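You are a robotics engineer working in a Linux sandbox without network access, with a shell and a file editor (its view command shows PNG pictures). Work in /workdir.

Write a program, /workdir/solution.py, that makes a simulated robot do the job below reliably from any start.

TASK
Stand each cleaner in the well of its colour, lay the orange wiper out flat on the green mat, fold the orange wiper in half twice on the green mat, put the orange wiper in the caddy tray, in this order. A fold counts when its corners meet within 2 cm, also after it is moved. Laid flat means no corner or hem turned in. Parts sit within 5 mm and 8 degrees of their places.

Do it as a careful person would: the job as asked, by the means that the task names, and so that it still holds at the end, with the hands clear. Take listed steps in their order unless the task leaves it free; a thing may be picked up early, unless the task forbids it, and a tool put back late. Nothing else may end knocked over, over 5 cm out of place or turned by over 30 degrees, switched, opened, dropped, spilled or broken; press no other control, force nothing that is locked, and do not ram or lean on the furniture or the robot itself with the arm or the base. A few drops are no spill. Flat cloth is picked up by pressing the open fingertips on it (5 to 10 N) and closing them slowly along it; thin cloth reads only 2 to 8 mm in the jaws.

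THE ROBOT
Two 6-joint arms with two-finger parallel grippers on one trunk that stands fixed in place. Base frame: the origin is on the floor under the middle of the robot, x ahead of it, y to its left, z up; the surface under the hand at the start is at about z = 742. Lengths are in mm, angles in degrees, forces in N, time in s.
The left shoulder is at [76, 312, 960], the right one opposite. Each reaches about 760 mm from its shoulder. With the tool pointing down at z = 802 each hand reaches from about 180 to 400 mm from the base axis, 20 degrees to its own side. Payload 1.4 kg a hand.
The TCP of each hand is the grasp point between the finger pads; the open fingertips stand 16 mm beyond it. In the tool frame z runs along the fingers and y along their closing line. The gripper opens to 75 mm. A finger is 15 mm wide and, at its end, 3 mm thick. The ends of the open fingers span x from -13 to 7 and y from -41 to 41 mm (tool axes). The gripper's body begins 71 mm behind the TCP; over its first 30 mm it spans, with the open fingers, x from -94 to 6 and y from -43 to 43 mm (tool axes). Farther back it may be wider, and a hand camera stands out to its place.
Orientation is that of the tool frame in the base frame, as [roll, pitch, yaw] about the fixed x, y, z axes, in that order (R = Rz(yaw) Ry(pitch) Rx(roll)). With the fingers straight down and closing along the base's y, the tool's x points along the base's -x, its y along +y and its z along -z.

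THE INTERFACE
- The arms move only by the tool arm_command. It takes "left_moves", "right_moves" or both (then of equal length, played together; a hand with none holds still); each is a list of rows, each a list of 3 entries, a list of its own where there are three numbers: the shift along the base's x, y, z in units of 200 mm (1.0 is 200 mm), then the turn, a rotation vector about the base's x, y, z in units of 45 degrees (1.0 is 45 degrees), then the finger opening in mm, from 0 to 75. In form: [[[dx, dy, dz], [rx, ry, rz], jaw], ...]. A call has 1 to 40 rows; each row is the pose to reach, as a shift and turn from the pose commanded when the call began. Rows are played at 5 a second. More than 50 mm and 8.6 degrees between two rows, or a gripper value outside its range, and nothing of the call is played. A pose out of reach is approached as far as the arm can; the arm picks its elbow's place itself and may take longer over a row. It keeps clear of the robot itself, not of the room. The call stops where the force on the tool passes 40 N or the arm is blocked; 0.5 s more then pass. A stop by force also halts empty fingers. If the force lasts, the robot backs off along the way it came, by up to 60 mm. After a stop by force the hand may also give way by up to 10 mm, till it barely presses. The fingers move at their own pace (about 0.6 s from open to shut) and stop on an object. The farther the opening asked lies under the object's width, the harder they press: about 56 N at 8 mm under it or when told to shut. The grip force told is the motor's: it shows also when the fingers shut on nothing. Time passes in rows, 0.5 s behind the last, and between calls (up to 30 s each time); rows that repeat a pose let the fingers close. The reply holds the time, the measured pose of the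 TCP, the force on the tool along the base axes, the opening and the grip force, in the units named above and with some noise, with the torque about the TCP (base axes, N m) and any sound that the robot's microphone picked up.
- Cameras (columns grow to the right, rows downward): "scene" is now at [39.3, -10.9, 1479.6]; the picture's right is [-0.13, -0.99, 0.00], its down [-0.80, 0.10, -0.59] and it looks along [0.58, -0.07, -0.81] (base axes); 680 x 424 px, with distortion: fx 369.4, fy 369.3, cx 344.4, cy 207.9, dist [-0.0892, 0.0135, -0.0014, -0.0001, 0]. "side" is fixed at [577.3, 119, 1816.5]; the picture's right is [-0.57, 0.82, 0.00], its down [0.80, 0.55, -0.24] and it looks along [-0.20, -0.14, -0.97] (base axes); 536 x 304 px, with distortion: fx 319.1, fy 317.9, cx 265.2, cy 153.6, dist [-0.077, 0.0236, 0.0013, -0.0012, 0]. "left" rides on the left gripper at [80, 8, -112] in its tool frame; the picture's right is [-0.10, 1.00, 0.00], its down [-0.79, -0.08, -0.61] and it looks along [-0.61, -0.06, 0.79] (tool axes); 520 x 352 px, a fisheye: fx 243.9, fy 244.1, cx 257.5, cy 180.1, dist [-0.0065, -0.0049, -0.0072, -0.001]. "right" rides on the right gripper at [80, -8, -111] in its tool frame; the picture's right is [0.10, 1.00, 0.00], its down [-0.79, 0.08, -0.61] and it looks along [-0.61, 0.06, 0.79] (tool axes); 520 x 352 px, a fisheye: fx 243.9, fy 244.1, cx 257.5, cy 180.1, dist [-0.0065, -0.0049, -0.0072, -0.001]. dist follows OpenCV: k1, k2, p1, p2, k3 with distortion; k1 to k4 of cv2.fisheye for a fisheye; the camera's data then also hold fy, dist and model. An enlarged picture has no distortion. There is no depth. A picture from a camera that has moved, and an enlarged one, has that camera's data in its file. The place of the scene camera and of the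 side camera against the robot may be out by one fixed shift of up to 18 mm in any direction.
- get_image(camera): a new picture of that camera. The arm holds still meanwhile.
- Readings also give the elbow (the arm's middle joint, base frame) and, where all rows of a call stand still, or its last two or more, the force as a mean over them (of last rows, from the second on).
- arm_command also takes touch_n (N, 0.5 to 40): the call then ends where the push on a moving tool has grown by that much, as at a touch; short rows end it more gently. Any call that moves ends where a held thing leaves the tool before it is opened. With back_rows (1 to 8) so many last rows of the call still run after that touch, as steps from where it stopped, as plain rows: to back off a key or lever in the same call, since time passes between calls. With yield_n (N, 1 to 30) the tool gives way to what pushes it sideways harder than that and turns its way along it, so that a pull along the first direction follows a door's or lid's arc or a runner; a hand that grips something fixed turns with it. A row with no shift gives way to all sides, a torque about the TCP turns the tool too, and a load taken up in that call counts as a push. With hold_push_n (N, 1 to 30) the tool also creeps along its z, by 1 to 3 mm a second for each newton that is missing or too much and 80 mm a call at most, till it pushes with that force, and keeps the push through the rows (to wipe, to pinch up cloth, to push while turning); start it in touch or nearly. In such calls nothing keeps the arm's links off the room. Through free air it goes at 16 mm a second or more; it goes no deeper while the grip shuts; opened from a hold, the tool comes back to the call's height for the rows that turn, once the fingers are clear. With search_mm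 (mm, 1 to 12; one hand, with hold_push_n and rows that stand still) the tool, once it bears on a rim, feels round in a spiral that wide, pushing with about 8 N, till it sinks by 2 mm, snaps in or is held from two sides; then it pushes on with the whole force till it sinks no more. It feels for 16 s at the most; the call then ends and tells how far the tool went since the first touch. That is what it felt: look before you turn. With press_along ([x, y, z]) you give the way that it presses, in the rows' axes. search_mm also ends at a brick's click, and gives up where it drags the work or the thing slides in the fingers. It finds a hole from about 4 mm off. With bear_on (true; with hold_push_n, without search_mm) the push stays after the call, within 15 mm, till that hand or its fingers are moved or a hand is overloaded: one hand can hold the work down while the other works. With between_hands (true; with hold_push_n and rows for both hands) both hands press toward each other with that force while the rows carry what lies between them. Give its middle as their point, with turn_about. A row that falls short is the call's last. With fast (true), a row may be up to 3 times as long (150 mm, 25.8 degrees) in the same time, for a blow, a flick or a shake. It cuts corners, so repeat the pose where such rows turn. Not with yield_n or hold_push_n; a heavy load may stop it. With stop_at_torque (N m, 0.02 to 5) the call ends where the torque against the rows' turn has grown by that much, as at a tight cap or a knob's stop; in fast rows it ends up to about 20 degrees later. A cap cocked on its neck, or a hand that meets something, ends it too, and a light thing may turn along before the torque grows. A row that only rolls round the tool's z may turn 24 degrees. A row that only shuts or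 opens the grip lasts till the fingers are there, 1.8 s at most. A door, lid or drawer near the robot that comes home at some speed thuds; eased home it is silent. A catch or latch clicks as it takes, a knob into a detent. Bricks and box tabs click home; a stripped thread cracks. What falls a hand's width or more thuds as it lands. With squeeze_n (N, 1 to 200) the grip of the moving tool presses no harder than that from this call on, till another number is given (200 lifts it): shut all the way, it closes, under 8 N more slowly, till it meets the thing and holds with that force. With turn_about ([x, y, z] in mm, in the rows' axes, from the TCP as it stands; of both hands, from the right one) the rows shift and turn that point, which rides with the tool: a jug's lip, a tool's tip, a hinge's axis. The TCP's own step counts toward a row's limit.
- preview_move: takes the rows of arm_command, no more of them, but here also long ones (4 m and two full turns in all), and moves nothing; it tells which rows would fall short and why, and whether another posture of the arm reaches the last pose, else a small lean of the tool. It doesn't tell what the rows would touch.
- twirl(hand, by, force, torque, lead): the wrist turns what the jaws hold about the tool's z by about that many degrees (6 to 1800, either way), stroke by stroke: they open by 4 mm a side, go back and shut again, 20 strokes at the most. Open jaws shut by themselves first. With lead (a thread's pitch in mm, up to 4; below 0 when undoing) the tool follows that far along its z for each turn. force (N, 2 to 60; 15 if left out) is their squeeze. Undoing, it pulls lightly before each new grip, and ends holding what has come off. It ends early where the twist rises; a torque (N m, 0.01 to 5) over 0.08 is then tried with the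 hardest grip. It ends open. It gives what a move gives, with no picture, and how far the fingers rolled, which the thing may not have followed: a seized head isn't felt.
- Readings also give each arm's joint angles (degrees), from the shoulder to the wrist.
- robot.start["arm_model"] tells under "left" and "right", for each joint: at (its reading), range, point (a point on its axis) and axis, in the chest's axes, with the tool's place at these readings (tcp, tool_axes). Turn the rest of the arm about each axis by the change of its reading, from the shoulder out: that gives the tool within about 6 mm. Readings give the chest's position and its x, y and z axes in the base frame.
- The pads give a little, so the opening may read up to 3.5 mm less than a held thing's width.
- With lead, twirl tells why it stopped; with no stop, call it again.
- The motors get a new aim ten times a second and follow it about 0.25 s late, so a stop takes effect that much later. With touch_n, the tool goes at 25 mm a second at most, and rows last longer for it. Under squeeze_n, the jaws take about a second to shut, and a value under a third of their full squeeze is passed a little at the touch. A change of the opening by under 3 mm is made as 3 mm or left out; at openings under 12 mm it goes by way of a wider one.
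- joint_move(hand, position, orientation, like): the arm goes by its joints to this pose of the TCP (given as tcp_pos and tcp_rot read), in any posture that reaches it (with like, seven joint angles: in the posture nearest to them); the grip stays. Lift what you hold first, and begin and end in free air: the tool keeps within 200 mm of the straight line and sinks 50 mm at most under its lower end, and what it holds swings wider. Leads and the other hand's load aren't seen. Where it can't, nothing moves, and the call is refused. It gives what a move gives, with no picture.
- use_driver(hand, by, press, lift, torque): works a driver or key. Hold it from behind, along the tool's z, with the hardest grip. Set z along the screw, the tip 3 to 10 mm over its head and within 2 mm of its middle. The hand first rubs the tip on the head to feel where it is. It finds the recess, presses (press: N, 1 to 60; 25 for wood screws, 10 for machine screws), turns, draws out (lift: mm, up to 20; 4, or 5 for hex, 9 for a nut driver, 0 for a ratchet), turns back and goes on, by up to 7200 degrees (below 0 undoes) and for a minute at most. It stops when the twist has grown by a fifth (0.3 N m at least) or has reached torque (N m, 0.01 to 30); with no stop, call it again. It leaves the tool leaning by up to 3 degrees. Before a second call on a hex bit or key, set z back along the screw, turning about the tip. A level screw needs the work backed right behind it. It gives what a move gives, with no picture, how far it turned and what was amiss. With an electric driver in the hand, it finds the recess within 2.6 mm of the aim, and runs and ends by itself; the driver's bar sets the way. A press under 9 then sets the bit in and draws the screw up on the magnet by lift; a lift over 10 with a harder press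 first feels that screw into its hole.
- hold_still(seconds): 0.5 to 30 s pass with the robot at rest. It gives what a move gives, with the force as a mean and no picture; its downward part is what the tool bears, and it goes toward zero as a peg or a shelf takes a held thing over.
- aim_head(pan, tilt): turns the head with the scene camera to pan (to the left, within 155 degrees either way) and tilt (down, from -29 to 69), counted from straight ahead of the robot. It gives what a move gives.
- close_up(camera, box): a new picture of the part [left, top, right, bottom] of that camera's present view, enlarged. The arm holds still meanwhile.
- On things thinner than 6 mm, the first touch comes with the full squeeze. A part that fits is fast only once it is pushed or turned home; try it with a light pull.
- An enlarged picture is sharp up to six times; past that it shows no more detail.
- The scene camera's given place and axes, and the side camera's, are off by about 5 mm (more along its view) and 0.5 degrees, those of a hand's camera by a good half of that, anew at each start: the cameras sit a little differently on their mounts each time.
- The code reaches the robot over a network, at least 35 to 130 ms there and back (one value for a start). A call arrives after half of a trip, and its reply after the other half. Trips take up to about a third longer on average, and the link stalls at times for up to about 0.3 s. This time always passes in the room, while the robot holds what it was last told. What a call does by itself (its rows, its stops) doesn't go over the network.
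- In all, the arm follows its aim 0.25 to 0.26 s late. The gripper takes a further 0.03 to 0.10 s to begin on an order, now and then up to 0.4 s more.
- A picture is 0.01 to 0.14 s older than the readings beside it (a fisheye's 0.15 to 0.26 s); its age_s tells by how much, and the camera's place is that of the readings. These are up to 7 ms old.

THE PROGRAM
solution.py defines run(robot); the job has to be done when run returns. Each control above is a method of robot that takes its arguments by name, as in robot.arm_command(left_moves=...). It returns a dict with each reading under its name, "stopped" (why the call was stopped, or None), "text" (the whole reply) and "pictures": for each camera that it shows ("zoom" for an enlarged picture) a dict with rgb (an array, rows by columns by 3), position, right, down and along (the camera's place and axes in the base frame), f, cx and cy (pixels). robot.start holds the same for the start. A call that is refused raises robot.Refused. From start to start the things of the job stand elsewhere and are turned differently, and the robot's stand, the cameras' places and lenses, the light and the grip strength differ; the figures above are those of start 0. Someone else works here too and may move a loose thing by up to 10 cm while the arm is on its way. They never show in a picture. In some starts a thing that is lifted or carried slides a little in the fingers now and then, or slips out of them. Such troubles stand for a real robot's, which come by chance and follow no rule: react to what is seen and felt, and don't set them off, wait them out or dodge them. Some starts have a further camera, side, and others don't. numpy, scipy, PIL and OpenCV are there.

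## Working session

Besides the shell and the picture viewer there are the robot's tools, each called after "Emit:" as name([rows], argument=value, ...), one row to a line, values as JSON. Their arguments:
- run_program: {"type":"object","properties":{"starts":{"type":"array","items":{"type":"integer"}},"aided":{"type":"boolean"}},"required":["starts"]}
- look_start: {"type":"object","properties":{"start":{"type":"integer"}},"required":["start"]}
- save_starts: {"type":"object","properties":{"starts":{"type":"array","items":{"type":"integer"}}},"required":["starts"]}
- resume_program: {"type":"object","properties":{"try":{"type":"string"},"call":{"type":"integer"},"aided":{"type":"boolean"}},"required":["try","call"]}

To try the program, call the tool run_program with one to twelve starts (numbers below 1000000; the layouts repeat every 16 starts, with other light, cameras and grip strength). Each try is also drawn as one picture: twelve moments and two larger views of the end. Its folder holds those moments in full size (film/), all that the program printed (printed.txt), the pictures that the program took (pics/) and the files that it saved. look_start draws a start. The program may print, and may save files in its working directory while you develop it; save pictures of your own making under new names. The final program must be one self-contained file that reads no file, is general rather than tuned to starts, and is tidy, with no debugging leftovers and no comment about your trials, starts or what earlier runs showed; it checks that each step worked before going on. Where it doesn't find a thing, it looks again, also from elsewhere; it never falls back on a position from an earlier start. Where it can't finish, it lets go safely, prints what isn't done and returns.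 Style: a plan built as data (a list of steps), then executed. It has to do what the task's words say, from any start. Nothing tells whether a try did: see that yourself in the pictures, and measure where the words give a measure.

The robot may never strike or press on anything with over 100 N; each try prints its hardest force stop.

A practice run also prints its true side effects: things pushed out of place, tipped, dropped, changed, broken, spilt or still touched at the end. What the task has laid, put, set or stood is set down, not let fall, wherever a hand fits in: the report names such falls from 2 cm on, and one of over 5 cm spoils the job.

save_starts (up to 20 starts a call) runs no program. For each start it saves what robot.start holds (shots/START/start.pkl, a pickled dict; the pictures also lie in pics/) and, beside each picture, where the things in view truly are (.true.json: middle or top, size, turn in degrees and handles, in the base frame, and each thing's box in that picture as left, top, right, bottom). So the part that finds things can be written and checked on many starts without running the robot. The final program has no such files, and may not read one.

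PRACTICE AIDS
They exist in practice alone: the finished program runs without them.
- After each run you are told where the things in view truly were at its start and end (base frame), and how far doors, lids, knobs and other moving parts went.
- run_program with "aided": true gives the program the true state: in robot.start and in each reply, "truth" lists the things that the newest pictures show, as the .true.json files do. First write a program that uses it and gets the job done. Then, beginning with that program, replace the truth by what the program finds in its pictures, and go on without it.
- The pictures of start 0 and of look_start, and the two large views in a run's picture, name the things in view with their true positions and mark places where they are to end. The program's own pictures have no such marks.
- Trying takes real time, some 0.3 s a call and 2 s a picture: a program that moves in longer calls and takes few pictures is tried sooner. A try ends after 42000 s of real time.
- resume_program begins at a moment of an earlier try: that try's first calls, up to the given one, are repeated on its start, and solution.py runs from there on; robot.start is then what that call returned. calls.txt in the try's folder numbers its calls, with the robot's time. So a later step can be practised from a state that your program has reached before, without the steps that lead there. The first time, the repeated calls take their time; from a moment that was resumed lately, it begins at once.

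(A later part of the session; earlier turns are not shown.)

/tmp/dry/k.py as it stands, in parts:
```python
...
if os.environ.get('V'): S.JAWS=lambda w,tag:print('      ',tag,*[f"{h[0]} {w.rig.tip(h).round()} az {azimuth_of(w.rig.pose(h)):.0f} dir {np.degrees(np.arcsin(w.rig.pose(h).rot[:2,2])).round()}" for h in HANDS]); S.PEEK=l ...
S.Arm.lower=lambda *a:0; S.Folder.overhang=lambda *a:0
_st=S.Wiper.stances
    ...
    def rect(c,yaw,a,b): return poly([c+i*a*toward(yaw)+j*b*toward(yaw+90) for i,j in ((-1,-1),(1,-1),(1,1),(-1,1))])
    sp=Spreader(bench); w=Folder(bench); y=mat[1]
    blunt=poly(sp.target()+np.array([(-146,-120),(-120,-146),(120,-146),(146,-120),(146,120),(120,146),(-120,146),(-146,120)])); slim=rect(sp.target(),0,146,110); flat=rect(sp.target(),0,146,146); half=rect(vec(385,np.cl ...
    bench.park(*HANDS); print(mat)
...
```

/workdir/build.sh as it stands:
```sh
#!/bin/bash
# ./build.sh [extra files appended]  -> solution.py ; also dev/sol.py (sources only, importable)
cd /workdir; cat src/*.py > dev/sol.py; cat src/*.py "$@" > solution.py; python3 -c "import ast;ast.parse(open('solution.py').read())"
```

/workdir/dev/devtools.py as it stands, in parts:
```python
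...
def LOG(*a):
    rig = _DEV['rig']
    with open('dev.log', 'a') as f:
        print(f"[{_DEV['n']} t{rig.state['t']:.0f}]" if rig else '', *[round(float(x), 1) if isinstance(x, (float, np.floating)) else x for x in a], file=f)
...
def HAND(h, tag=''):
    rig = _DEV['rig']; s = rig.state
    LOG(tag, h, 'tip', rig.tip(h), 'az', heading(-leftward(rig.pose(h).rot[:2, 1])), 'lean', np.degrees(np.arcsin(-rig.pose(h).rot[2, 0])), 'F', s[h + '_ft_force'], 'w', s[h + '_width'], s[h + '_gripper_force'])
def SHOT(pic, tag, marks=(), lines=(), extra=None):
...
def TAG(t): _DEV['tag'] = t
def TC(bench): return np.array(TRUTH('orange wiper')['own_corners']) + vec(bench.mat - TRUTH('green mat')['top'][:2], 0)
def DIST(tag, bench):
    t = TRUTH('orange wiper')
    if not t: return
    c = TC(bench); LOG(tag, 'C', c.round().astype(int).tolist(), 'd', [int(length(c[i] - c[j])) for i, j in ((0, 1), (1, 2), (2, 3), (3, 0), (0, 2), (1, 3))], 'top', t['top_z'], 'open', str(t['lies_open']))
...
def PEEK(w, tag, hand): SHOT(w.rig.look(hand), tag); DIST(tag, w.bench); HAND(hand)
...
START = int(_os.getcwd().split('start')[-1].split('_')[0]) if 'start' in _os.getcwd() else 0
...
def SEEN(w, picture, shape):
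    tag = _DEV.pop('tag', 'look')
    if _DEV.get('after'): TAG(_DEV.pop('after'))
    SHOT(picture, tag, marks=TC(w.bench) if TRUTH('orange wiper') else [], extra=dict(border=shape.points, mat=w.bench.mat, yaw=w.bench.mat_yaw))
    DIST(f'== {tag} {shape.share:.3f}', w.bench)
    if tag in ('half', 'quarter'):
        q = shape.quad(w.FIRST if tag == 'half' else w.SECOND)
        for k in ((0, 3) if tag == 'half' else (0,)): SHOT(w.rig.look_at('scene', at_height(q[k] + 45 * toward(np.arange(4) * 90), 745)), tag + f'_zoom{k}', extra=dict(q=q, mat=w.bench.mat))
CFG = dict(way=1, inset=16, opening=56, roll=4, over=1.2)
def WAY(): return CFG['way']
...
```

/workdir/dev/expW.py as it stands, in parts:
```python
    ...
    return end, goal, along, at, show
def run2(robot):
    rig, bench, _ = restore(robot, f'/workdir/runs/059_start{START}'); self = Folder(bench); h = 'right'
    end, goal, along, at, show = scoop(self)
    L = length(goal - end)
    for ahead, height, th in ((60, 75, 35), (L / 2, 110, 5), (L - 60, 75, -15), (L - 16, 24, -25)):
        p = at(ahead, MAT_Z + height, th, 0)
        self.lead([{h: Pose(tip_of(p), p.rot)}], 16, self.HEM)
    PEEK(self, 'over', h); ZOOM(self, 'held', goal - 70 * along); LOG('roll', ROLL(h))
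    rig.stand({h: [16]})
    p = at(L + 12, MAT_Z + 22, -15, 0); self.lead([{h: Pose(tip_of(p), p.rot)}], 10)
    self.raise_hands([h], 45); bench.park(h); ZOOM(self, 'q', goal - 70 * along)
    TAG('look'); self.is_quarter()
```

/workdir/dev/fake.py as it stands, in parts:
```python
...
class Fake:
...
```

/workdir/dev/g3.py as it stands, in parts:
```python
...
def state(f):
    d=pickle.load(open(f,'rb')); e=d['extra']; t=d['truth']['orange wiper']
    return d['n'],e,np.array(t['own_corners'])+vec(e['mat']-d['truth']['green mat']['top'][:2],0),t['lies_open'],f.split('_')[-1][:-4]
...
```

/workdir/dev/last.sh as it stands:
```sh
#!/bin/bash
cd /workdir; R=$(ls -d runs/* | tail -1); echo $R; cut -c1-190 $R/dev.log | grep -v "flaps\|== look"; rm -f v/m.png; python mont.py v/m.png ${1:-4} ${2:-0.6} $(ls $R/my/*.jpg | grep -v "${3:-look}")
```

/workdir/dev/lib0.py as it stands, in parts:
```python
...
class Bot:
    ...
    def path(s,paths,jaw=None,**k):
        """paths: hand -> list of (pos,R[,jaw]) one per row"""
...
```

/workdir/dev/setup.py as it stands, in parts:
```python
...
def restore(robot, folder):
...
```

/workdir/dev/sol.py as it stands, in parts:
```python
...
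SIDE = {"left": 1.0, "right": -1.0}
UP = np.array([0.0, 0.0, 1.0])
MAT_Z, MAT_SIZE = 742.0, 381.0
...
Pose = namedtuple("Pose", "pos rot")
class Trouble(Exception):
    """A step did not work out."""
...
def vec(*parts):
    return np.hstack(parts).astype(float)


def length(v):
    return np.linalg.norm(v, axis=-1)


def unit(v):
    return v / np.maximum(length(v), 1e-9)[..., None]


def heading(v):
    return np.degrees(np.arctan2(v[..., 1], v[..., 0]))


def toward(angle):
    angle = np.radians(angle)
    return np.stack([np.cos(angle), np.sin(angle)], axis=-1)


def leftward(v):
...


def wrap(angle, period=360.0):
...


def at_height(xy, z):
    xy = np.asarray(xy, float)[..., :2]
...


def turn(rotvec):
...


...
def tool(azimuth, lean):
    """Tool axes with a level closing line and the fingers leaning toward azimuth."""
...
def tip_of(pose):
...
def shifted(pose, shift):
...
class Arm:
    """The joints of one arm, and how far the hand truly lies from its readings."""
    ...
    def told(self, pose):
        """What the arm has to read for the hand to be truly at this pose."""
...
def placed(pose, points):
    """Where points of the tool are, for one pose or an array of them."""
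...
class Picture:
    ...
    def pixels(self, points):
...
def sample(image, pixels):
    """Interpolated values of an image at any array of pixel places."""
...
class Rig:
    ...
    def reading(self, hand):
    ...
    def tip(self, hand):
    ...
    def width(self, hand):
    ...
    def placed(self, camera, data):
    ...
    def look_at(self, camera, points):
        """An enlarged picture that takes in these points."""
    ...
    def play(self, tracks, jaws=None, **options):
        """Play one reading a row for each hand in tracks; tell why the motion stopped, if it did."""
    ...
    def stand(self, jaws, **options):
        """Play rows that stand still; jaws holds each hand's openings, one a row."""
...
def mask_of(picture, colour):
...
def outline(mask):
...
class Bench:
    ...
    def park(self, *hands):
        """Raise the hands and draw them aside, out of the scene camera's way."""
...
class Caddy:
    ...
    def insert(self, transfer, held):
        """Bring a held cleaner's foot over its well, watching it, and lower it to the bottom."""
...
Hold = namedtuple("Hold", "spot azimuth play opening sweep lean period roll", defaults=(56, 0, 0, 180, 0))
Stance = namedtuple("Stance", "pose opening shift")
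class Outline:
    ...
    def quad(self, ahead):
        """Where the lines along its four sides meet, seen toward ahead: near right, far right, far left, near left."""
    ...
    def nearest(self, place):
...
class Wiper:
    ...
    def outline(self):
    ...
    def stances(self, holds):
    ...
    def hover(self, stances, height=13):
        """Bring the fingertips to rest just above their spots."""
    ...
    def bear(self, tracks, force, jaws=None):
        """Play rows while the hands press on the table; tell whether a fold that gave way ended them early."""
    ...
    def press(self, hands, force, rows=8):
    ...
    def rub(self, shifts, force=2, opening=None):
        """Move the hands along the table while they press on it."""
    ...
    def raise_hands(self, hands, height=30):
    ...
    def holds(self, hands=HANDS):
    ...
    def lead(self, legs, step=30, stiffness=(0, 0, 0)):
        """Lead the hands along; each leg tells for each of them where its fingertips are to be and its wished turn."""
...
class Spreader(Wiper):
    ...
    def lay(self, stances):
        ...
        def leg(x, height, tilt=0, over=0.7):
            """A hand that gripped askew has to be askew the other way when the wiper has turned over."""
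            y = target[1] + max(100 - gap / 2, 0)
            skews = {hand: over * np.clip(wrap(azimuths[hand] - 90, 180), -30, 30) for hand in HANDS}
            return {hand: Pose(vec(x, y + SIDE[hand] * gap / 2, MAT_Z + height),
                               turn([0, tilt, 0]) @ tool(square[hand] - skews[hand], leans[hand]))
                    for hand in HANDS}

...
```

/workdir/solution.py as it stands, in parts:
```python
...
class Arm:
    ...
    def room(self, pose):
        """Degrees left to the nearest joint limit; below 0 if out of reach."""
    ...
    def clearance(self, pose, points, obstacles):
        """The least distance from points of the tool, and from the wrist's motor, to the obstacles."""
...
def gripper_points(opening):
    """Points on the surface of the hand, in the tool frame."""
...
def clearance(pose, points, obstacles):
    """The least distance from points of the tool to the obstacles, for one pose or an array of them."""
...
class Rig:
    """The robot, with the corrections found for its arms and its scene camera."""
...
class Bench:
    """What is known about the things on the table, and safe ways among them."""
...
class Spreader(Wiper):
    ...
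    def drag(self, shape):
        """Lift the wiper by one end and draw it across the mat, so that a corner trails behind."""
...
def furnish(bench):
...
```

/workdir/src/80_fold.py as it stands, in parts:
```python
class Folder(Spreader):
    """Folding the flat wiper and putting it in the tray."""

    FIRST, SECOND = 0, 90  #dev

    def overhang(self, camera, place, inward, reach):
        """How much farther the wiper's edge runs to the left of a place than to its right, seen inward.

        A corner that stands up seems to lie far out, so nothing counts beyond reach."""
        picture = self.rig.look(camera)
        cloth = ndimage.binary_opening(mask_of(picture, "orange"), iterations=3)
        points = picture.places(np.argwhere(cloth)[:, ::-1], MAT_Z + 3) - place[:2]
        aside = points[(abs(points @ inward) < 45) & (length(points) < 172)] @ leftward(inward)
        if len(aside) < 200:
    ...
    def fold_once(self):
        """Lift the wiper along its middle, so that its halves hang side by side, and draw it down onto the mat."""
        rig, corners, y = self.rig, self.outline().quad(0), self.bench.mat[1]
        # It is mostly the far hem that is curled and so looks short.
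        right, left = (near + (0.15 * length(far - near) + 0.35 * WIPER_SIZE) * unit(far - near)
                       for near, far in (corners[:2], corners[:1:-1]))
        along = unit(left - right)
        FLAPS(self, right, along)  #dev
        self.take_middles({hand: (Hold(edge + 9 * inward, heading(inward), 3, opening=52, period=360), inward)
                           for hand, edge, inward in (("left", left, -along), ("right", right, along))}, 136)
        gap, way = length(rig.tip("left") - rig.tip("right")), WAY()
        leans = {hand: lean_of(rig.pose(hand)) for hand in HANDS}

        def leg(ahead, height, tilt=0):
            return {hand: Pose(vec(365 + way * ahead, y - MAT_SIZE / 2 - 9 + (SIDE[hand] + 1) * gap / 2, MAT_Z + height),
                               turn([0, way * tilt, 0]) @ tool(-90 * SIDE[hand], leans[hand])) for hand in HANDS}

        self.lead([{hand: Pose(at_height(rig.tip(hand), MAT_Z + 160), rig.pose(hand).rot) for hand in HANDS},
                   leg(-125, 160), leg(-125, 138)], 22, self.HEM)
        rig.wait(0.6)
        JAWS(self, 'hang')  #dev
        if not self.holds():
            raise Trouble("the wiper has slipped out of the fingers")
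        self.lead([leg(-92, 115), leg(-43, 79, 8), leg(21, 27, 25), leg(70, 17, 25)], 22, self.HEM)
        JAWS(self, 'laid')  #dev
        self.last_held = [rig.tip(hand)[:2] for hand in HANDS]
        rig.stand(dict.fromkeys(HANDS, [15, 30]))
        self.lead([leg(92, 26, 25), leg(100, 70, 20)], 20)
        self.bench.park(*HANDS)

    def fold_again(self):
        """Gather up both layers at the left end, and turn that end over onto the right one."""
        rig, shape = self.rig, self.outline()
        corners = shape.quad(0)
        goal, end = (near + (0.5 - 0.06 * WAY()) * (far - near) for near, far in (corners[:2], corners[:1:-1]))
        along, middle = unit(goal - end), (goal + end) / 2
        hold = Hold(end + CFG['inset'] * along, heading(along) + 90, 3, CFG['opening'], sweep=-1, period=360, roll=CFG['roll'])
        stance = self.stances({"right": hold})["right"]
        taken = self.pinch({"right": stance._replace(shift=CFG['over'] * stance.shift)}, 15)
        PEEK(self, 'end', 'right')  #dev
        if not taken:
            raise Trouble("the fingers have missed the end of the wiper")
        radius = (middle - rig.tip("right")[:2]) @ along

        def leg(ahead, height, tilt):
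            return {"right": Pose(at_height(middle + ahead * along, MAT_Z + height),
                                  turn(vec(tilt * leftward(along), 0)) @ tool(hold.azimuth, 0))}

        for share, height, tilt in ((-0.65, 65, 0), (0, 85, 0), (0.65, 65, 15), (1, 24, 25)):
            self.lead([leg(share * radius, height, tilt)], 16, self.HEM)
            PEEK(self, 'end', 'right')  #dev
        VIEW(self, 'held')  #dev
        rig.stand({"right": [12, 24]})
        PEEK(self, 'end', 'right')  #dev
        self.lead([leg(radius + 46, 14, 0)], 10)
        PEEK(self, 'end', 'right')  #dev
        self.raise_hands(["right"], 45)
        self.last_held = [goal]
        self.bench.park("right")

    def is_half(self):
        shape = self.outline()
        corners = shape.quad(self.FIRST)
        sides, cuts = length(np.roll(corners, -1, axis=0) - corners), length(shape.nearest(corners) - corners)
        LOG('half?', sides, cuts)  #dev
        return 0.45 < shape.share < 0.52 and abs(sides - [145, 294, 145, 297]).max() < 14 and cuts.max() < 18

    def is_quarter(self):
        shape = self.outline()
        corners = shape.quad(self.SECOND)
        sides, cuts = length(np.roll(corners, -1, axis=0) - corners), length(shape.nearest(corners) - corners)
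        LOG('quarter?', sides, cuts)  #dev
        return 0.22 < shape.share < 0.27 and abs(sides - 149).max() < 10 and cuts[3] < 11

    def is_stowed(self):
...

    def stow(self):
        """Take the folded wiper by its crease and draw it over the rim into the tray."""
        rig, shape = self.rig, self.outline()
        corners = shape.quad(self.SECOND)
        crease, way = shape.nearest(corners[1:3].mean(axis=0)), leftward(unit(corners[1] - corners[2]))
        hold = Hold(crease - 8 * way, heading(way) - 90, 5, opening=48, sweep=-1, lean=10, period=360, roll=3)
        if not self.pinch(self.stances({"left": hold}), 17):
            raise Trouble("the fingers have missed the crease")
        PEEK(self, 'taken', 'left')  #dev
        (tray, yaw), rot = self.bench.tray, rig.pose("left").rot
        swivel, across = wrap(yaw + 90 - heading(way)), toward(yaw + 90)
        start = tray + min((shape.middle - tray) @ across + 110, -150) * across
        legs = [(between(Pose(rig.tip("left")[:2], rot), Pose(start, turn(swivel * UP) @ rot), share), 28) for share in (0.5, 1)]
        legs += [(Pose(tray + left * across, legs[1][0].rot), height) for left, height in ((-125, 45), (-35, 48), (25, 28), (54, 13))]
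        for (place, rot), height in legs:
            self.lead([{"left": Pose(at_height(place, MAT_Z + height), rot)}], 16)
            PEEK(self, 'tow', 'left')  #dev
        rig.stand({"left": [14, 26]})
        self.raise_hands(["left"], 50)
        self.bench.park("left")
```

```bash
cd /workdir && python - <<'EOF'
import sys; sys.path.insert(0,'dev')
from ed import *
f='src/80_fold.py'
s=open(f).read()
a=s.index("    def fold_again(self):"); b=s.index("    def is_half(self):")
s=s[:a]+'''    def tunnel(self, inward):
        """The highest point of the lower edge of the wiper, which the right hand's lip lies before; z is its height."""
        lip, aside = self.lip(), -leftward(inward)
        picture = self.rig.look_at("right", lip + vec(12 * inward, 0) + 45 * np.vstack([np.eye(3), -np.eye(3)]))
        depths, places = np.arange(-4, 50, 0.5), np.arange(-22.0, 70.0)
        grid = at_height(lip[:2] + depths[:, None] * inward + places[:, None, None] * aside, lip[2] - 2.4)
        cloth = sample(np.float32(mask_of(picture, "orange")), picture.pixels(grid)) > 0.5
        rays = grid[np.arange(len(grid)), cloth.argmax(axis=1)][cloth.any(axis=1)] - picture.pos
        if len(rays) < 20:
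            raise Trouble("the right hand's camera does not show the wiper")
        edge = picture.pos + rays * (np.percentile(rays[:, :2] @ inward, 20) / (rays[:, :2] @ inward))[:, None]
        SHOT(picture, 'tunnel', lines=[edge], marks=[edge[np.argmax(edge[:, 2])], lip]); LOG('tunnel', edge[np.argmax(edge[:, 2])] - lip + [0, 0, 2.4]); DIST('tunnel', self.bench)  #dev
        return edge[np.argmax(edge[:, 2])] - grid[0, 0, 2] * UP

    def lip(self):
        """The end of the right hand's right finger."""
        return placed(self.rig.pose("right"), vec(-3, -self.rig.width("right") / 2, 16)[None])[0]

    def slide_lip(self, *goals):
        """Rub the lip along the mat; the soft arm stays behind at first."""
        for goal, _ in itertools.product(goals, range(2)):
            miss = goal - self.lip()[:2]
            if length(miss) > 2:
                self.rub({"right": miss + unit(miss)}, 3)
                LOG('lip', self.lip(), goal, self.rig.state['right_ft_force'])  #dev

    def fold_again(self):
        """Ruck up the right end, slide a finger in under the ruck, and turn that end over onto the left one."""
        rig, shape = self.rig, self.outline()
        start, nose, far, goal = shape.quad(0)
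        aside, inward, along = unit(nose - start), leftward(unit(nose - start)), leftward(unit(far - goal))

        def pose(place, height, way, roll, opening=0):
            rot = turn(vec(-roll * leftward(way), 0)) @ tool(heading(way) - 90, 0)
            return Pose(at_height(place, MAT_Z + height) - rot @ vec(-3, -opening / 2, 16), rot)

        self.hover({"right": Stance(pose(nose + 16 * aside + 18 * inward, 2, inward, 53, 28), 28, 0)})
        self.press(["right"], 3)
        LOG('frame', start, nose); PEEK(self, 'down', 'right')  #dev
        for push in (24, 34, 44):
            self.slide_lip(nose - push * aside + 18 * inward, nose - push * aside - 8 * inward, nose - 78 * aside - 8 * inward)
            apex = self.tunnel(inward)
            if apex[2] > 6:
                break
            self.slide_lip(nose - 8 * inward, nose + 18 * inward)
        else:
            raise Trouble("the end of the wiper does not rise from the mat")
        self.slide_lip(apex[:2] - 12 * inward, apex[:2] + 4 * inward, apex[:2] + 17 * inward)
        PEEK(self, 'in', 'right')  #dev
        grip, jaws = self.lip()[:2], (21, 14, 7, 0, 0)
        rig.play({"right": [rig.arms["right"].told(pose(grip, 10, inward, 53, jaw)) for jaw in jaws]}, {"right": jaws})
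        PEEK(self, 'shut', 'right')  #dev
        end = goal - (grip - start) @ aside * leftward(along) - 16 * along
        LOG('grip', (grip - start) @ aside, (grip - start) @ inward)  #dev

        def carry(share, height, roll, step=16):
            held = pose(grip + share * (end - grip), height, along, roll)
            self.lead([{"right": Pose(tip_of(held), held.rot)}], step, self.HEM)

        carry(0.16, 75, 35)
        VIEW(self, 'lifted')  #dev
        carry(0.49, 110, 5)
        carry(0.83, 75, -15)
        if not self.holds(["right"]):
            raise Trouble("the wiper has slipped out of the fingers")
        carry(1, 24, -25)
        VIEW(self, 'held'); PEEK(self, 'over', 'right')  #dev
        rig.stand({"right": [16]})
        carry(1.11, 22, -15, 10)
        self.raise_hands(["right"], 45)
        self.last_held = [end]
        self.bench.park("right")

'''+s[b:]
a=s.index("    def stow(self):")
s=s[:a]+'''    def gather(self, edge, inward):
        """Pin the wiper near its edge with one finger of the left hand, and sweep all its layers up with the other."""
        rig, depth, opening = self.rig, CFG['depth'], CFG['opening']
        hold = Hold(edge + (depth - opening / 2) * inward, heading(inward) + 90, 3, opening, -1, 6, 360, CFG['roll'])
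        self.hover(self.stances({"left": hold}), 20)
        self.press(["left"], 4)
        PEEK(self, 'down', 'left')  #dev
        for jaw in np.linspace(opening, 10, 6)[1:]:
            lag = depth - (rig.tip("left")[:2] - edge) @ inward - rig.width("left") / 2
            shift = (rig.width("left") - jaw) / 2 + np.clip(lag, -5, 5) + 6 * (jaw > opening - 10)
            LOG('lag', lag)  #dev
            self.bear({"left": [shifted(rig.reading("left"), vec(share * shift * inward, 0)) for share in (0.7, 1, 1)]},
                      4, {"left": [jaw + 3.2, jaw, jaw]})
        PEEK(self, 'swept', 'left')  #dev
        self.bear({"left": [rig.reading("left")] * 3}, 4, {"left": [0, 0, 0]})
        self.raise_hands(["left"], 24)

    def stow(self):
        """Take the folded wiper by its far creases, swing it round and draw it over the rim into the tray."""
        rig, shape = self.rig, self.outline()
        corners = shape.quad(0)
        way = leftward(unit(corners[1] - corners[2]))
        self.gather(shape.nearest(corners[1:3].mean(axis=0)), -way)
        PEEK(self, 'taken', 'left')  #dev
        if not self.holds(["left"]):
            raise Trouble("the fingers have missed the creases")
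        (tray, yaw), rot = self.bench.tray, rig.pose("left").rot
        swivel, across, pivot = wrap(yaw + 90 - heading(way)), toward(yaw + 90), rig.tip("left")[:2] - 95 * way
        start = tray + min((pivot - tray) @ across + 110, -135) * across
        legs = [(pivot + 95 * toward(heading(way) + share * swivel) + share * (start - pivot - 95 * across), 28 + 14 * share ** 3,
                 turn(share * swivel * UP) @ rot) for share in (0.25, 0.5, 0.75, 1)]
        legs += [(tray + left * across, height, legs[-1][2]) for left, height in ((-35, 48), (25, 28), (54, 13))]
        for place, height, rot in legs:
            self.lead([{"left": Pose(at_height(place, MAT_Z + height), rot)}], 16)
            DIST('tow', self.bench); HAND('left')  #dev
            if height > 30: VIEW(self, 'tow', place)  #dev
        rig.stand({"left": [14, 26]})
        self.raise_hands(["left"], 50)
        self.bench.park("left")
'''
s=s.replace("    FIRST, SECOND = 0, 90  #dev\n\n","").replace("self.FIRST","0").replace("self.SECOND","0")
s=s.replace("vec(365 + way * ahead, y - MAT_SIZE / 2 - 9 + (SIDE[hand] + 1) * gap / 2, MAT_Z + height)","vec(335 + ahead, np.clip(-190, y - 15, y + 12) + SIDE[hand] * gap / 2, MAT_Z + height)").replace("turn([0, way * tilt, 0])","turn([0, tilt, 0])").replace('gap, way = length(rig.tip("left") - rig.tip("right")), WAY()','gap = length(rig.tip("left") - rig.tip("right"))')
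open(f,'w').write(s)
f='dev/devtools.py'
s=open(f).read()
s=s.replace("w.FIRST if tag == 'half' else w.SECOND","0")
a=s.index("CFG = dict(way")
s=s[:a]+'''CFG = dict(depth=30, opening=42, roll=8)
def VIEW(w, tag, place=None): SHOT(w.rig.look_at('scene', at_height((vec(350, w.bench.mat[1]) if place is None else place + [-20, -50]) + (200 if place is None else 150) * toward(np.arange(4) * 90), 760)), tag, marks=TC(w.bench)); DIST(tag, w.bench)
'''
open(f,'w').write(s)
open('dev/expW.py','w').write('''
def run2(robot):
    rig, bench, _ = restore(robot, f'/workdir/runs/059_start{START}'); w = Folder(bench)
    w.fold_once(); TAG('half'); w.is_half()
    w.fold_again(); TAG('quarter'); w.is_quarter()
    w.stow(); w.is_stowed()
''')
f='/tmp/dry/k.py'
s=open(f).read()
s=s.replace("half=rect(vec(385,np.clip(-120,y-25,y+15)),0,73,146); quarter=rect(half.middle-[0,73],0,73,73)","half=rect(vec(351,np.clip(-190,y-15,y+12)),0,73,146); quarter=rect(half.middle+[0,73],0,73,73)").replace("S.Arm.lower=lambda *a:0;","S.Arm.lower=lambda *a:0; S.Folder.tunnel=lambda w,i:at_height(w.lip()[:2]+14*i,10);")
open(f,'w').write(s)
EOF
./build.sh dev/devtools.py dev/setup.py dev/expW.py && cd /tmp/dry && python k.py fold1 fold2 stow
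```

```text
(360, -95)
   fold1 30 s cpu 2 room/clear/gap/limb/tilt [  8  29  76  13 -25]     
   fold2 30 s cpu 1 room/clear/gap/limb/tilt [  5  33  99  99 -53]     r[ 397 -257  769]
   stow 30 s cpu 1 room/clear/gap/limb/tilt [ 12  13  99  99 -14]     
(410, -245)
   fold1 31 s cpu 2 room/clear/gap/limb/tilt [  9  28  90  54 -25]     
   fold2 30 s cpu 1 room/clear/gap/limb/tilt [  5  29  99  99 -53]     r[ 397 -381  769]
   stow 31 s cpu 1 room/clear/gap/limb/tilt [ 10  14  99  99 -32]     
(360, -245)
   fold1 31 s cpu 2 room/clear/gap/limb/tilt [  9  21  93  67 -25]     
   fold2 30 s cpu 1 room/clear/gap/limb/tilt [  5  26  99  99 -53]     r[ 397 -381  769]
   stow 31 s cpu 2 room/clear/gap/limb/tilt [  8  12  99  99 -27]     
(360, -45)
   fold1 29 s cpu 2 room/clear/gap/limb/tilt [  7  24  81  13 -25]     
   fold2 31 s cpu 1 room/clear/gap/limb/tilt [  9  46  99  99 -53]     r[ 397 -207  769]
   stow 29 s cpu 1 room/clear/gap/limb/tilt [ 11  13  99  99 -10]     
(360, -195)
   fold1 31 s cpu 2 room/clear/gap/limb/tilt [  1  28  65   8 -25] l[389 -24 786]    
   fold2 30 s cpu 1 room/clear/gap/limb/tilt [ 11  26  99  99 -53]     r[ 397 -337  769]
   stow 31 s cpu 2 room/clear/gap/limb/tilt [ 15  12  99  99 -22]     
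(410, -145)
   fold1 30 s cpu 2 room/clear/gap/limb/tilt [  8  28  84  24 -25]     
   fold2 31 s cpu 1 room/clear/gap/limb/tilt [ 10  24  99  99 -53]     r[ 397 -307  769]
   stow 30 s cpu 1 room/clear/gap/limb/tilt [ 15  15  99  99 -22]     
```

Emit:
resume_program(try="066_start77", call=79, aided=true)

```text
start 77: the program ran to its end; ended at 285 s after 87 calls; force stops 0; side effects: none; picture: runs/067_start77/film.png
truly, at the start (base frame, mm): contact cleaner can middle [674.0, 68.0, 802.0], turned -38.0 degrees; alcohol bottle middle [613.0, 153.0, 790.0], turned 20.0 degrees; swab tube middle [512.0, 53.0, 785.0], turned 20.0 degrees; grease pen middle [504.0, 214.0, 795.0], turned -81.0 degrees; orange wiper middle [313.0, -187.0, 757.0], its own corners [[402.0, -110.0, 745.0], [382.0, -196.0, 743.0], [289.0, -248.0, 743.0], [199.0, -129.0, 743.0]], 36% lying open; green mat top [360.0, -195.0, 742.0], turned 90.0 degrees; caddy tray top [294.0, 130.0, 744.0], turned 90.0 degrees; blue lead middle [294.0, 433.0, 743.0]; brown lead middle [294.0, 535.0, 743.0]; black lead middle [294.0, 331.0, 743.0]; blue plug middle [422.0, 457.0, 746.0], turned -90.0 degrees; blue plug middle [422.0, 409.0, 746.0], turned -90.0 degrees; brown plug middle [422.0, 511.0, 746.0], turned -90.0 degrees; black plug middle [422.0, 355.0, 746.0], turned -90.0 degrees; brown plug middle [422.0, 559.0, 746.0], turned -90.0 degrees; black plug middle [422.0, 307.0, 746.0], turned -90.0 degrees
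truly, at the end (base frame, mm): contact cleaner can middle [674.0, 68.0, 802.0], turned -38.0 degrees; alcohol bottle middle [613.0, 153.0, 790.0], turned 20.0 degrees; swab tube middle [512.0, 53.0, 785.0], turned 20.0 degrees; grease pen middle [504.0, 214.0, 795.0], turned -81.0 degrees; orange wiper middle [298.0, 115.0, 755.0], its own corners [[247.0, 40.0, 745.0], [278.0, 44.0, 745.0], [212.0, 73.0, 746.0], [215.0, 65.0, 745.0]], 25% lying open; green mat top [360.0, -195.0, 742.0], turned 90.0 degrees; caddy tray top [294.0, 130.0, 744.0], turned 90.0 degrees; brown lead middle [294.0, 535.0, 743.0]; blue lead middle [294.0, 433.0, 743.0]; brown plug middle [422.0, 511.0, 746.0], turned -90.0 degrees; blue plug middle [422.0, 457.0, 746.0], turned -90.0 degrees; brown plug middle [422.0, 559.0, 746.0], turned -90.0 degrees; blue plug middle [422.0, 409.0, 746.0], turned -90.0 degrees; black lead middle [294.0, 331.0, 743.0]; black plug middle [422.0, 355.0, 746.0], turned -90.0 degrees; blue work t-shirt middle [374.0, -716.0, 786.0], its own corners (two of the hem, then the upper outer ends) [[473.0, -759.0, 742.0], [440.0, -740.0, 741.0], [471.0, -676.0, 770.0], [470.0, -691.0, 744.0]], the middle of its top edge [315.0, -695.0, 819.0], 12% lying open
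```

```bash
cd /workdir && dev/last.sh 5 0.6 'look\|over.jpg\|zoom'
```

```text
runs/067_start77
[5 t169] down [385.6  -7.3 744. ] left tip [386.   -6.7 744.2] az -90.6 lean -9.9 F [-0.4, -1.4, 8.5] w 52.2 0.6
[5 t169] down [ 382.6 -281.   744. ] right tip [ 382.2 -280.4  748.3] az 89.5 lean 4.7 F [-0.9, 0.8, 10.3] w 51.9 0.1
[6 t171]   stop: stopped in row 3 (left hand): the held thing left the tool; the commanded pose is now the measured one
[7 t172]   stop: stopped in row 3 (right hand): the held thing left the tool; the commanded pose is now the measured one
[8 t174]   stop: stopped in row 4 (left hand): the held thing left the tool; the commanded pose is now the measured one
[9 t176]   stop: stopped in row 4 (right hand): the held thing left the tool; the commanded pose is now the measured one
[9 t176] shut left tip [382.6  -3.1 746.6] az -91.3 lean -11.9 F [-1.4, 2.5, 2.6] w 13.5 2.7
[9 t176] shut right tip [ 383.2 -282.8  747.3] az 89.0 lean 4.2 F [0.8, 0.2, 3.5] w 9.9 1.4
[10 t178] NIP [2.7, 2.7]
[11 t178] overhang left [-131.   136.1] 5.2 true [[-14, -124, 0], [-4, 124, 14], [290, 131, 7], [282, -122, 1]]
[12 t178] overhang right [-137.2  132.8] -4.4 true [[292, 127, 0], [282, -121, 14], [-12, -129, 7], [-4, 125, 1]]
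[20 t198] == half 0.503 C [[277, -34, 743], [282, -40, 743], [274, -336, 744], [278, -330, 747]] d [7, 296, 7, 296, 302, 290] top 753.0 open 0.51
[22 t198] half? [148.2 296.3 147.2 299.9] [4.8 1.1 1.8 2.4]
[26 t205] frame [ 271.6 -335.8] [ 419.7 -337.1]
[27 t205] down C [[277, -34, 743], [282, -40, 743], [274, -336, 744], [278, -330, 747]] d [7, 296, 7, 296, 302, 290] top 753.0 open 0.51
[27 t205]  right tip [ 431.9 -310.6  757.5] az -2.1 lean -0.7 F [1.0, -2.9, 3.6] w 29.4 0.1
[28 t207] lip [ 410.4 -316.2  744.7] [ 395.9 -318.9] [5.2, -4.2, 5.0]
[29 t208] lip [ 395.3 -316.6  744.7] [ 395.9 -318.9] [7.0, -3.8, 4.8]
[30 t210] lip [ 382.8 -342.3  745. ] [ 395.6 -344.9] [-1.9, 3.9, 3.5]
[31 t212] lip [ 388.7 -344.6  745. ] [ 395.6 -344.9] [-4.4, 2.1, 3.7]
[32 t214] lip [ 365.9 -345.4  744.3] [ 341.6 -344.4] [6.3, -3.6, 8.2]
[33 t215] lip [ 338.5 -344.7  745.1] [ 341.6 -344.4] [6.0, -3.9, 6.1]
[34 t215] tunnel [38.1 -1.3 10.8]
[34 t215] tunnel C [[277, -34, 743], [282, -40, 743], [274, -336, 744], [278, -330, 746]] d [7, 296, 7, 296, 302, 290] top 761.0 open 0.49
[35 t218] lip [ 354.1 -356.7  745.5] [ 376.5 -358. ] [-3.7, 2.4, 3.2]
[36 t219] lip [ 371.  -359.8  744.9] [ 376.5 -358. ] [-6.2, 2.0, 4.6]
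[37 t221] lip [ 378.3 -347.9  744.5] [ 376.6 -342. ] [-1.0, -10.6, 10.8]
[38 t222] lip [ 380.5 -340.6  745.1] [ 376.6 -342. ] [1.2, -9.6, 8.5]
[39 t223] lip [ 381.2 -330.3  744.6] [ 376.8 -329. ] [1.8, -6.8, 6.1]
[40 t224] lip [ 379.4 -327.4  745.2] [ 376.8 -329. ] [2.7, -6.5, 5.1]
[41 t224] in C [[277, -34, 743], [282, -40, 743], [274, -336, 744], [278, -330, 746]] d [7, 296, 7, 296, 302, 290] top 762.0 open 0.49
[41 t224]  right tip [ 376.7 -320.3  758.2] az -1.8 lean -0.2 F [2.7, -6.5, 5.1] w 29.4 0.0
[43 t226] shut C [[278, -35, 744], [282, -40, 743], [274, -337, 744], [276, -330, 746]] d [6, 297, 7, 295, 302, 290] top 757.0 open 0.5
[43 t226]  right tip [ 376.2 -326.3  751.4] az -0.2 lean 0.1 F [-1.6, 2.6, 2.5] w 2.4 58.1
[43 t226] grip 107.7 9.3
[45 t228] lifted C [[278, -35, 744], [282, -40, 743], [295, -330, 775], [293, -322, 775]] d [6, 292, 8, 289, 297, 284] top 825.0 open 0.45
[49 t235] held C [[277, -35, 744], [282, -40, 743], [293, -28, 749], [302, -29, 748]] d [7, 17, 9, 26, 18, 23] top 774.0 open 0.25
[50 t235] over C [[277, -35, 744], [282, -40, 743], [293, -28, 749], [302, -29, 748]] d [7, 17, 9, 26, 18, 23] top 774.0 open 0.25
[50 t235]  right tip [379.9 -56.3 767.2] az -1.9 lean -0.0 F [-4.6, -5.1, 1.1] w 2.4 58.0
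[55 t243] == quarter 0.249 C [[277, -35, 744], [282, -40, 743], [290, -28, 747], [300, -29, 747]] d [7, 14, 10, 23, 15, 21] top 770.0 open 0.25
[56 t243] quarter? [149.6 149.4 147.7 145.8] [3.8 1.1 4.8 4.2]
[61 t251] down C [[277, -35, 744], [282, -40, 743], [290, -28, 747], [300, -29, 747]] d [7, 14, 10, 23, 15, 21] top 770.0 open 0.25
[61 t251]  left tip [ 414.9 -106.9  747.2] az -70.8 lean 20.9 F [1.5, 0.0, 6.6] w 41.4 0.0
[61 t251] lag -0.0
[62 t252] lag 1.1
[63 t254] lag 3.4
[64 t255] lag 2.2
[65 t256] lag 1.1
[67 t258] swept C [[278, -35, 744], [282, -40, 743], [289, -28, 748], [301, -28, 747]] d [6, 14, 12, 24, 13, 22] top 773.0 open 0.24
[67 t258]  left tip [ 397.8 -114.5  746.5] az -71.4 lean 23.8 F [1.5, 2.1, 5.9] w 9.9 0.9
[70 t266] taken C [[275, -34, 744], [282, -39, 743], [283, -27, 747], [297, -27, 747]] d [8, 12, 14, 23, 11, 19] top 786.0 open 0.22
[70 t266]  left tip [ 387.2 -106.4  760.6] az -71.2 lean 21.5 F [2.0, -2.3, -2.1] w 2.7 14.4
[71 t267] tow C [[256, -33, 743], [282, -39, 743], [257, -25, 743], [277, -22, 744]] d [26, 28, 20, 23, 8, 17] top 795.0 open 0.23
[71 t267]  left tip [378.  -67.8 772.8] az -48.6 lean 21.3 F [4.0, -4.1, -0.9] w 2.7 14.5
[72 t269] tow C [[255, -33, 743], [282, -39, 743], [234, -31, 743], [272, -20, 744]] d [27, 48, 39, 21, 21, 21] top 793.0 open 0.23
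[72 t269]  left tip [360.3 -31.5 771.7] az -25.8 lean 21.4 F [2.7, -2.5, -0.4] w 2.7 14.6
[73 t271] tow C [[252, -34, 743], [279, -38, 743], [229, -34, 743], [265, -20, 744]] d [27, 50, 38, 19, 23, 22] top 803.0 open 0.21
[73 t271]  left tip [332.5  -9.8 777.7] az -2.5 lean 13.0 F [-2.3, 2.4, 0.3] w 2.7 13.9
[74 t271] tow C [[252, -34, 743], [279, -38, 743], [229, -34, 743], [265, -20, 744]] d [27, 50, 38, 19, 23, 22] top 803.0 open 0.21
[75 t272] tow C [[250, -35, 743], [277, -37, 743], [229, -34, 743], [258, -18, 743]] d [27, 48, 33, 18, 21, 26] top 812.0 open 0.19
[75 t272]  left tip [296.1   3.4 783.2] az 10.4 lean 2.4 F [-0.1, -0.4, 0.3] w 2.7 14.4
[76 t272] tow C [[250, -35, 743], [277, -37, 743], [229, -34, 743], [258, -18, 743]] d [27, 48, 33, 18, 21, 26] top 812.0 open 0.19
[77 t275] tow C [[250, -20, 743], [289, -6, 743], [200, 18, 748], [220, 2, 745]] d [41, 92, 25, 37, 63, 69] top 810.0 open 0.21
[77 t275]  left tip [293.3 101.4 788.7] az 20.6 lean 7.9 F [2.0, -1.7, -0.5] w 2.4 14.5
[78 t275] tow C [[250, -20, 743], [289, -6, 743], [200, 18, 748], [220, 2, 745]] d [41, 92, 25, 37, 63, 69] top 810.0 open 0.22
[79 t277] tow C [[247, 33, 765], [280, 38, 763], [205, 75, 746], [210, 64, 745]] d [33, 85, 12, 52, 62, 76] top 794.0 open 0.22
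[79 t277]  left tip [295.6 165.  771.7] az 22.6 lean 1.0 F [-0.8, 0.0, 1.1] w 2.4 13.8
[80 t279] tow C [[248, 48, 745], [279, 52, 745], [213, 83, 746], [217, 74, 745]] d [31, 72, 9, 40, 49, 65] top 776.0 open 0.24
[80 t279]  left tip [296.1 189.1 754.1] az 54.9 lean 7.7 F [2.5, 0.1, -0.8] w 2.4 14.5
[84 t285] == tray 0.0 C [[248, 48, 745], [279, 52, 745], [213, 81, 746], [216, 73, 745]] d [31, 72, 8, 40, 48, 66] top 782.0 open 0.25
```

View /workdir/v/m.png

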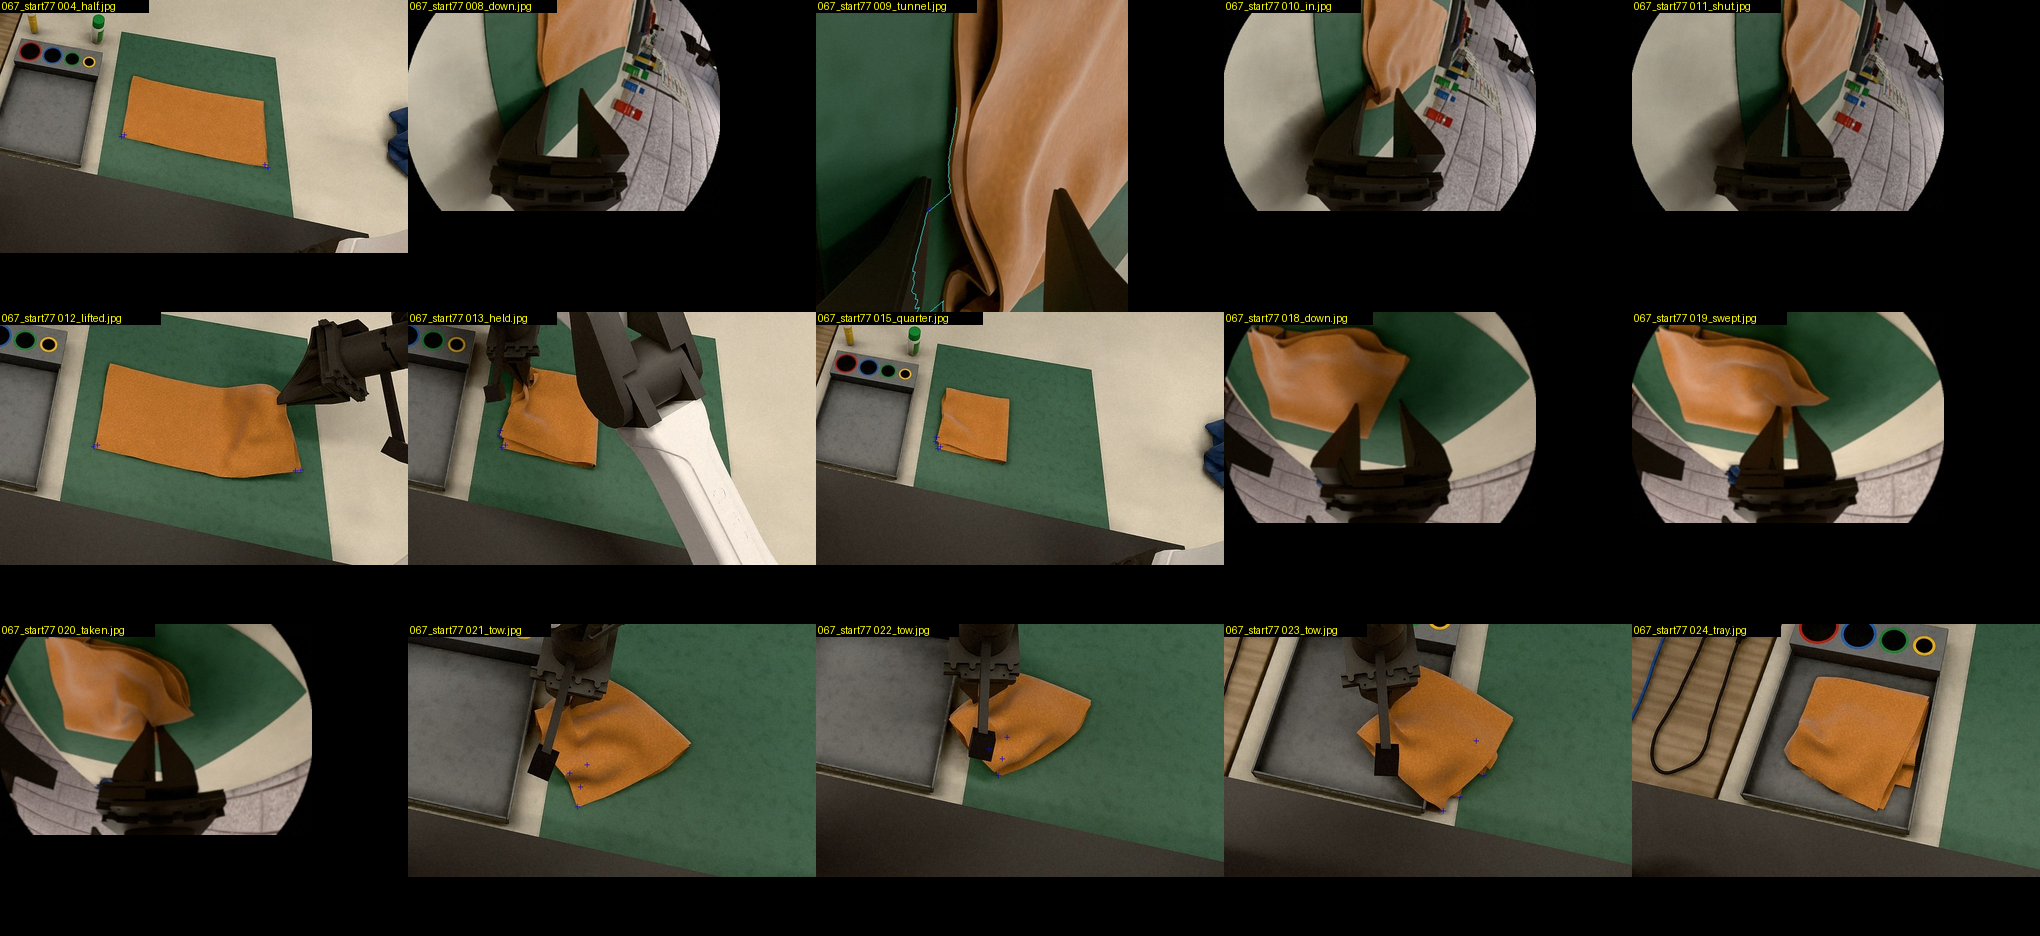

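```bash
cd /workdir
cat > dev/r_.py <<'EOF'
import sys; sys.path[:0]=['/workdir']
import solution as S
from solution import *
from fake import Fake
r=Fake(8); rig=Rig(r); arm=rig.arms['left']
def P(x,y,h,th,yaw,lean=0,w=28):
    rot=turn(yaw*UP)@turn([-th,0,0])@tool(0,lean)
    return Pose(vec(x,y,742+h)-rot@vec(-3,w/2,16),rot)
for mat in ((360,-245),(360,-45),(410,-145)):
    b=Bench(rig); b.mat=vec(mat); furnish(b); print(mat, list(b.things) if mat[1]==-245 else '')
    for th in (50,44):
      for x in (290,310,330,350,370,400,420):
        row=[]
        for yaw in (0,10,20,30,40):
            ps=[P(x,mat[1]+112+d,2,th,yaw) for d in (8,-18)]
            c=min((arm.clearance(p,gripper_points(28),[t]),k) for p in ps for k,t in b.things.items())
            row.append(f'{min(arm.room(p) for p in ps):3.0f}/{c[0]:3.0f} {c[1][-5:]:5}')
        print(th,x,*row)
print('end')
for y in (-203,-170,-140,-110,-80):
  for x in (300,330):
    print(y,x,[int(arm.room(P(x,y,24,th,0,l,0))) for th,l in ((-20,0),(-10,0),(0,0),(8,0),(-10,10),(0,10))])
EOF
cd dev && python r_.py; cd .. ; python mont.py v/m.png 2 1.4 runs/067_start77/my/009_tunnel.jpg runs/067_start77/my/010_in.jpg; grep -n "PARTS" -A3 src/50_cleaners.py | head -20
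```

```text
(360, -245) ['shelf', 'left shoulder', 'right shoulder', 'test box', 'contactor', 'test chart', 'shirts', 'seat contact cleaner can', 'seat alcohol bottle', 'seat swab tube', 'seat grease pen', 'wells', 'front rim', 'left rim', 'right rim']
50 290  38/  8 shelf  46/-12 shelf  38/-28 shelf  29/-29 shelf  20/-29 shelf
50 310  37/ 10 wells  45/  8 wells  39/ -8 shelf  30/-20 shelf  22/-27 shelf
50 330  36/ 10 wells  44/  5 wells  41/  3 t rim  32/ -0 shelf  23/ -7 shelf
50 350  35/ -1 e pen  42/  5 wells  42/ -3 wells  33/ -1 wells  25/ -2 t rim
50 370  34/ -7 e pen  41/ -2 e pen  43/ -3 wells  35/ -7 wells  26/ -2 t rim
50 400  32/ -9 e pen  39/ -1 e pen  45/ -3 e pen  37/ -7 wells  28/-11 wells
50 420  32/  2 e pen  38/ -7 e pen  47/ -1 e pen  38/ -6 e pen  30/-11 wells
44 290  42/  8 shelf  48/-10 shelf  38/-17 shelf  29/-23 shelf  20/-26 shelf
44 310  41/ 21 wells  48/ 10 shelf  40/ -5 shelf  31/-15 shelf  21/-17 shelf
44 330  40/ 21 wells  47/ 10 wells  42/  4 wells  32/  5 shelf  23/ -0 shelf
44 350  39/ 10 e pen  46/ 10 wells  43/  1 wells  34/ -2 wells  25/  6 t rim
44 370  38/  1 e pen  45/  5 e pen  45/  1 wells  36/ -3 wells  26/ -2 wells
44 400  37/  1 e pen  43/ -4 e pen  47/  2 e pen  38/ -3 wells  29/ -4 wells
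44 420  36/ 12 e pen  42/ -2 e pen  48/ -2 e pen  39/  1 wells  30/ -5 e pen
(360, -45) 
50 290  23/  8 shelf  24/-12 shelf  17/-28 shelf  11/-29 shelf   6/-29 shelf
50 310  23/  2 e pen  27/  8 wells  21/ -8 shelf  15/-20 shelf  10/-27 shelf
50 330  23/  1 e pen  27/  5 wells  26/  3 t rim  20/ -0 shelf  15/ -7 shelf
50 350  22/ -1 e pen  26/  5 wells  31/ -3 wells  24/ -1 wells  19/ -2 t rim
50 370  22/ -7 e pen  26/ -2 e pen  32/ -3 wells  29/ -7 wells  23/ -2 t rim
50 400  22/ -9 e pen  25/ -1 e pen  31/ -3 e pen  36/ -7 wells  30/-11 wells
50 420  22/  2 e pen  25/ -7 e pen  30/ -1 e pen  37/ -6 e pen  35/-11 wells
44 290  30/  8 shelf  26/-10 shelf  19/-17 shelf  14/-23 shelf  10/-26 shelf
44 310  29/ 19 e pen  31/ 10 shelf  24/ -5 shelf  18/-15 shelf  14/-17 shelf
44 330  29/ 18 e pen  33/ 10 wells  29/  4 wells  23/  5 shelf  18/ -0 shelf
44 350  28/ 10 e pen  32/ 10 wells  34/  1 wells  28/ -2 wells  23/  6 t rim
44 370  28/  1 e pen  32/  5 e pen  37/  1 wells  32/ -3 wells  27/ -2 wells
44 400  28/  1 e pen  31/ -4 e pen  36/  2 e pen  40/ -3 wells  34/ -4 wells
44 420  28/ 12 e pen  31/ -2 e pen  35/ -2 e pen  42/  1 wells  39/ -5 e pen
(410, -145) 
50 290  31/  8 shelf  33/-12 shelf  27/-28 shelf  23/-29 shelf  21/-29 shelf
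50 310  30/ 19 t rim  37/  8 shelf  31/ -8 shelf  27/-20 shelf  24/-27 shelf
50 330  29/ 19 t rim  36/  8 t rim  36/  3 t rim  31/ -0 shelf  27/ -7 shelf
50 350  28/ 10 wells  35/  8 t rim  40/  3 t rim  35/  0 t rim  31/ -2 t rim
50 370  28/ 10 wells  34/  5 wells  41/  3 t rim  39/  0 t rim  33/ -2 t rim
50 400  27/ -1 e pen  33/  5 wells  40/ -3 wells  44/ -1 wells  35/ -2 t rim
50 420  26/ -7 e pen  32/ -2 e pen  39/ -3 wells  45/ -7 wells  37/ -2 t rim
44 290  36/  8 shelf  37/-10 shelf  31/-17 shelf  27/-23 shelf  25/-26 shelf
44 310  35/ 27 t rim  41/ 10 shelf  35/ -5 shelf  31/-15 shelf  28/-17 shelf
44 330  34/ 27 t rim  40/ 16 t rim  39/  8 t rim  35/  5 shelf  30/ -0 shelf
44 350  34/ 21 wells  39/ 16 t rim  44/  8 t rim  39/  6 t rim  32/  6 t rim
44 370  33/ 21 wells  38/ 10 wells  45/  8 t rim  43/  6 t rim  34/  6 t rim
44 400  32/ 10 e pen  37/ 10 wells  44/  1 wells  45/ -2 wells  36/  6 t rim
44 420  32/  1 e pen  37/  5 e pen  43/  1 wells  47/ -3 wells  37/ -2 wells
end
-203 300 [-12, -12, -12, -12, -12, -12]
-203 330 [-12, -12, -12, -12, -12, -12]
-170 300 [-12, -12, -12, 15, -12, 5]
-170 330 [-12, -12, -12, -12, -12, -12]
-140 300 [-12, -12, 10, 32, -12, 28]
-140 330 [-12, -12, -12, 21, -12, 17]
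-110 300 [-12, -12, 26, 40, 16, 36]
-110 330 [-12, -12, 17, 35, 4, 33]
-80 300 [-12, 14, 32, 44, 25, 42]
-80 330 [-12, 5, 27, 40, 22, 39]
169:    PARTS = {"wells": (0, -2, (32, 100), RIM_Z), "front rim": (-229, -2, (3, 100), 768),
170-             "left rim": (-131, 96, (100, 3), 768), "right rim": (-131, -100, (100, 3), 768)}
171-
172-    def __init__(self, bench):
--
212:        for name, (ahead, left, half, top) in self.PARTS.items():
213-            bench.things[name] = Block(self.row.at(ahead, left)[:2], row.yaw, half, TABLE_Z, top)
214-        for cleaner in CLEANERS:
215-            rod = self.locate(cleaner, picture)
```

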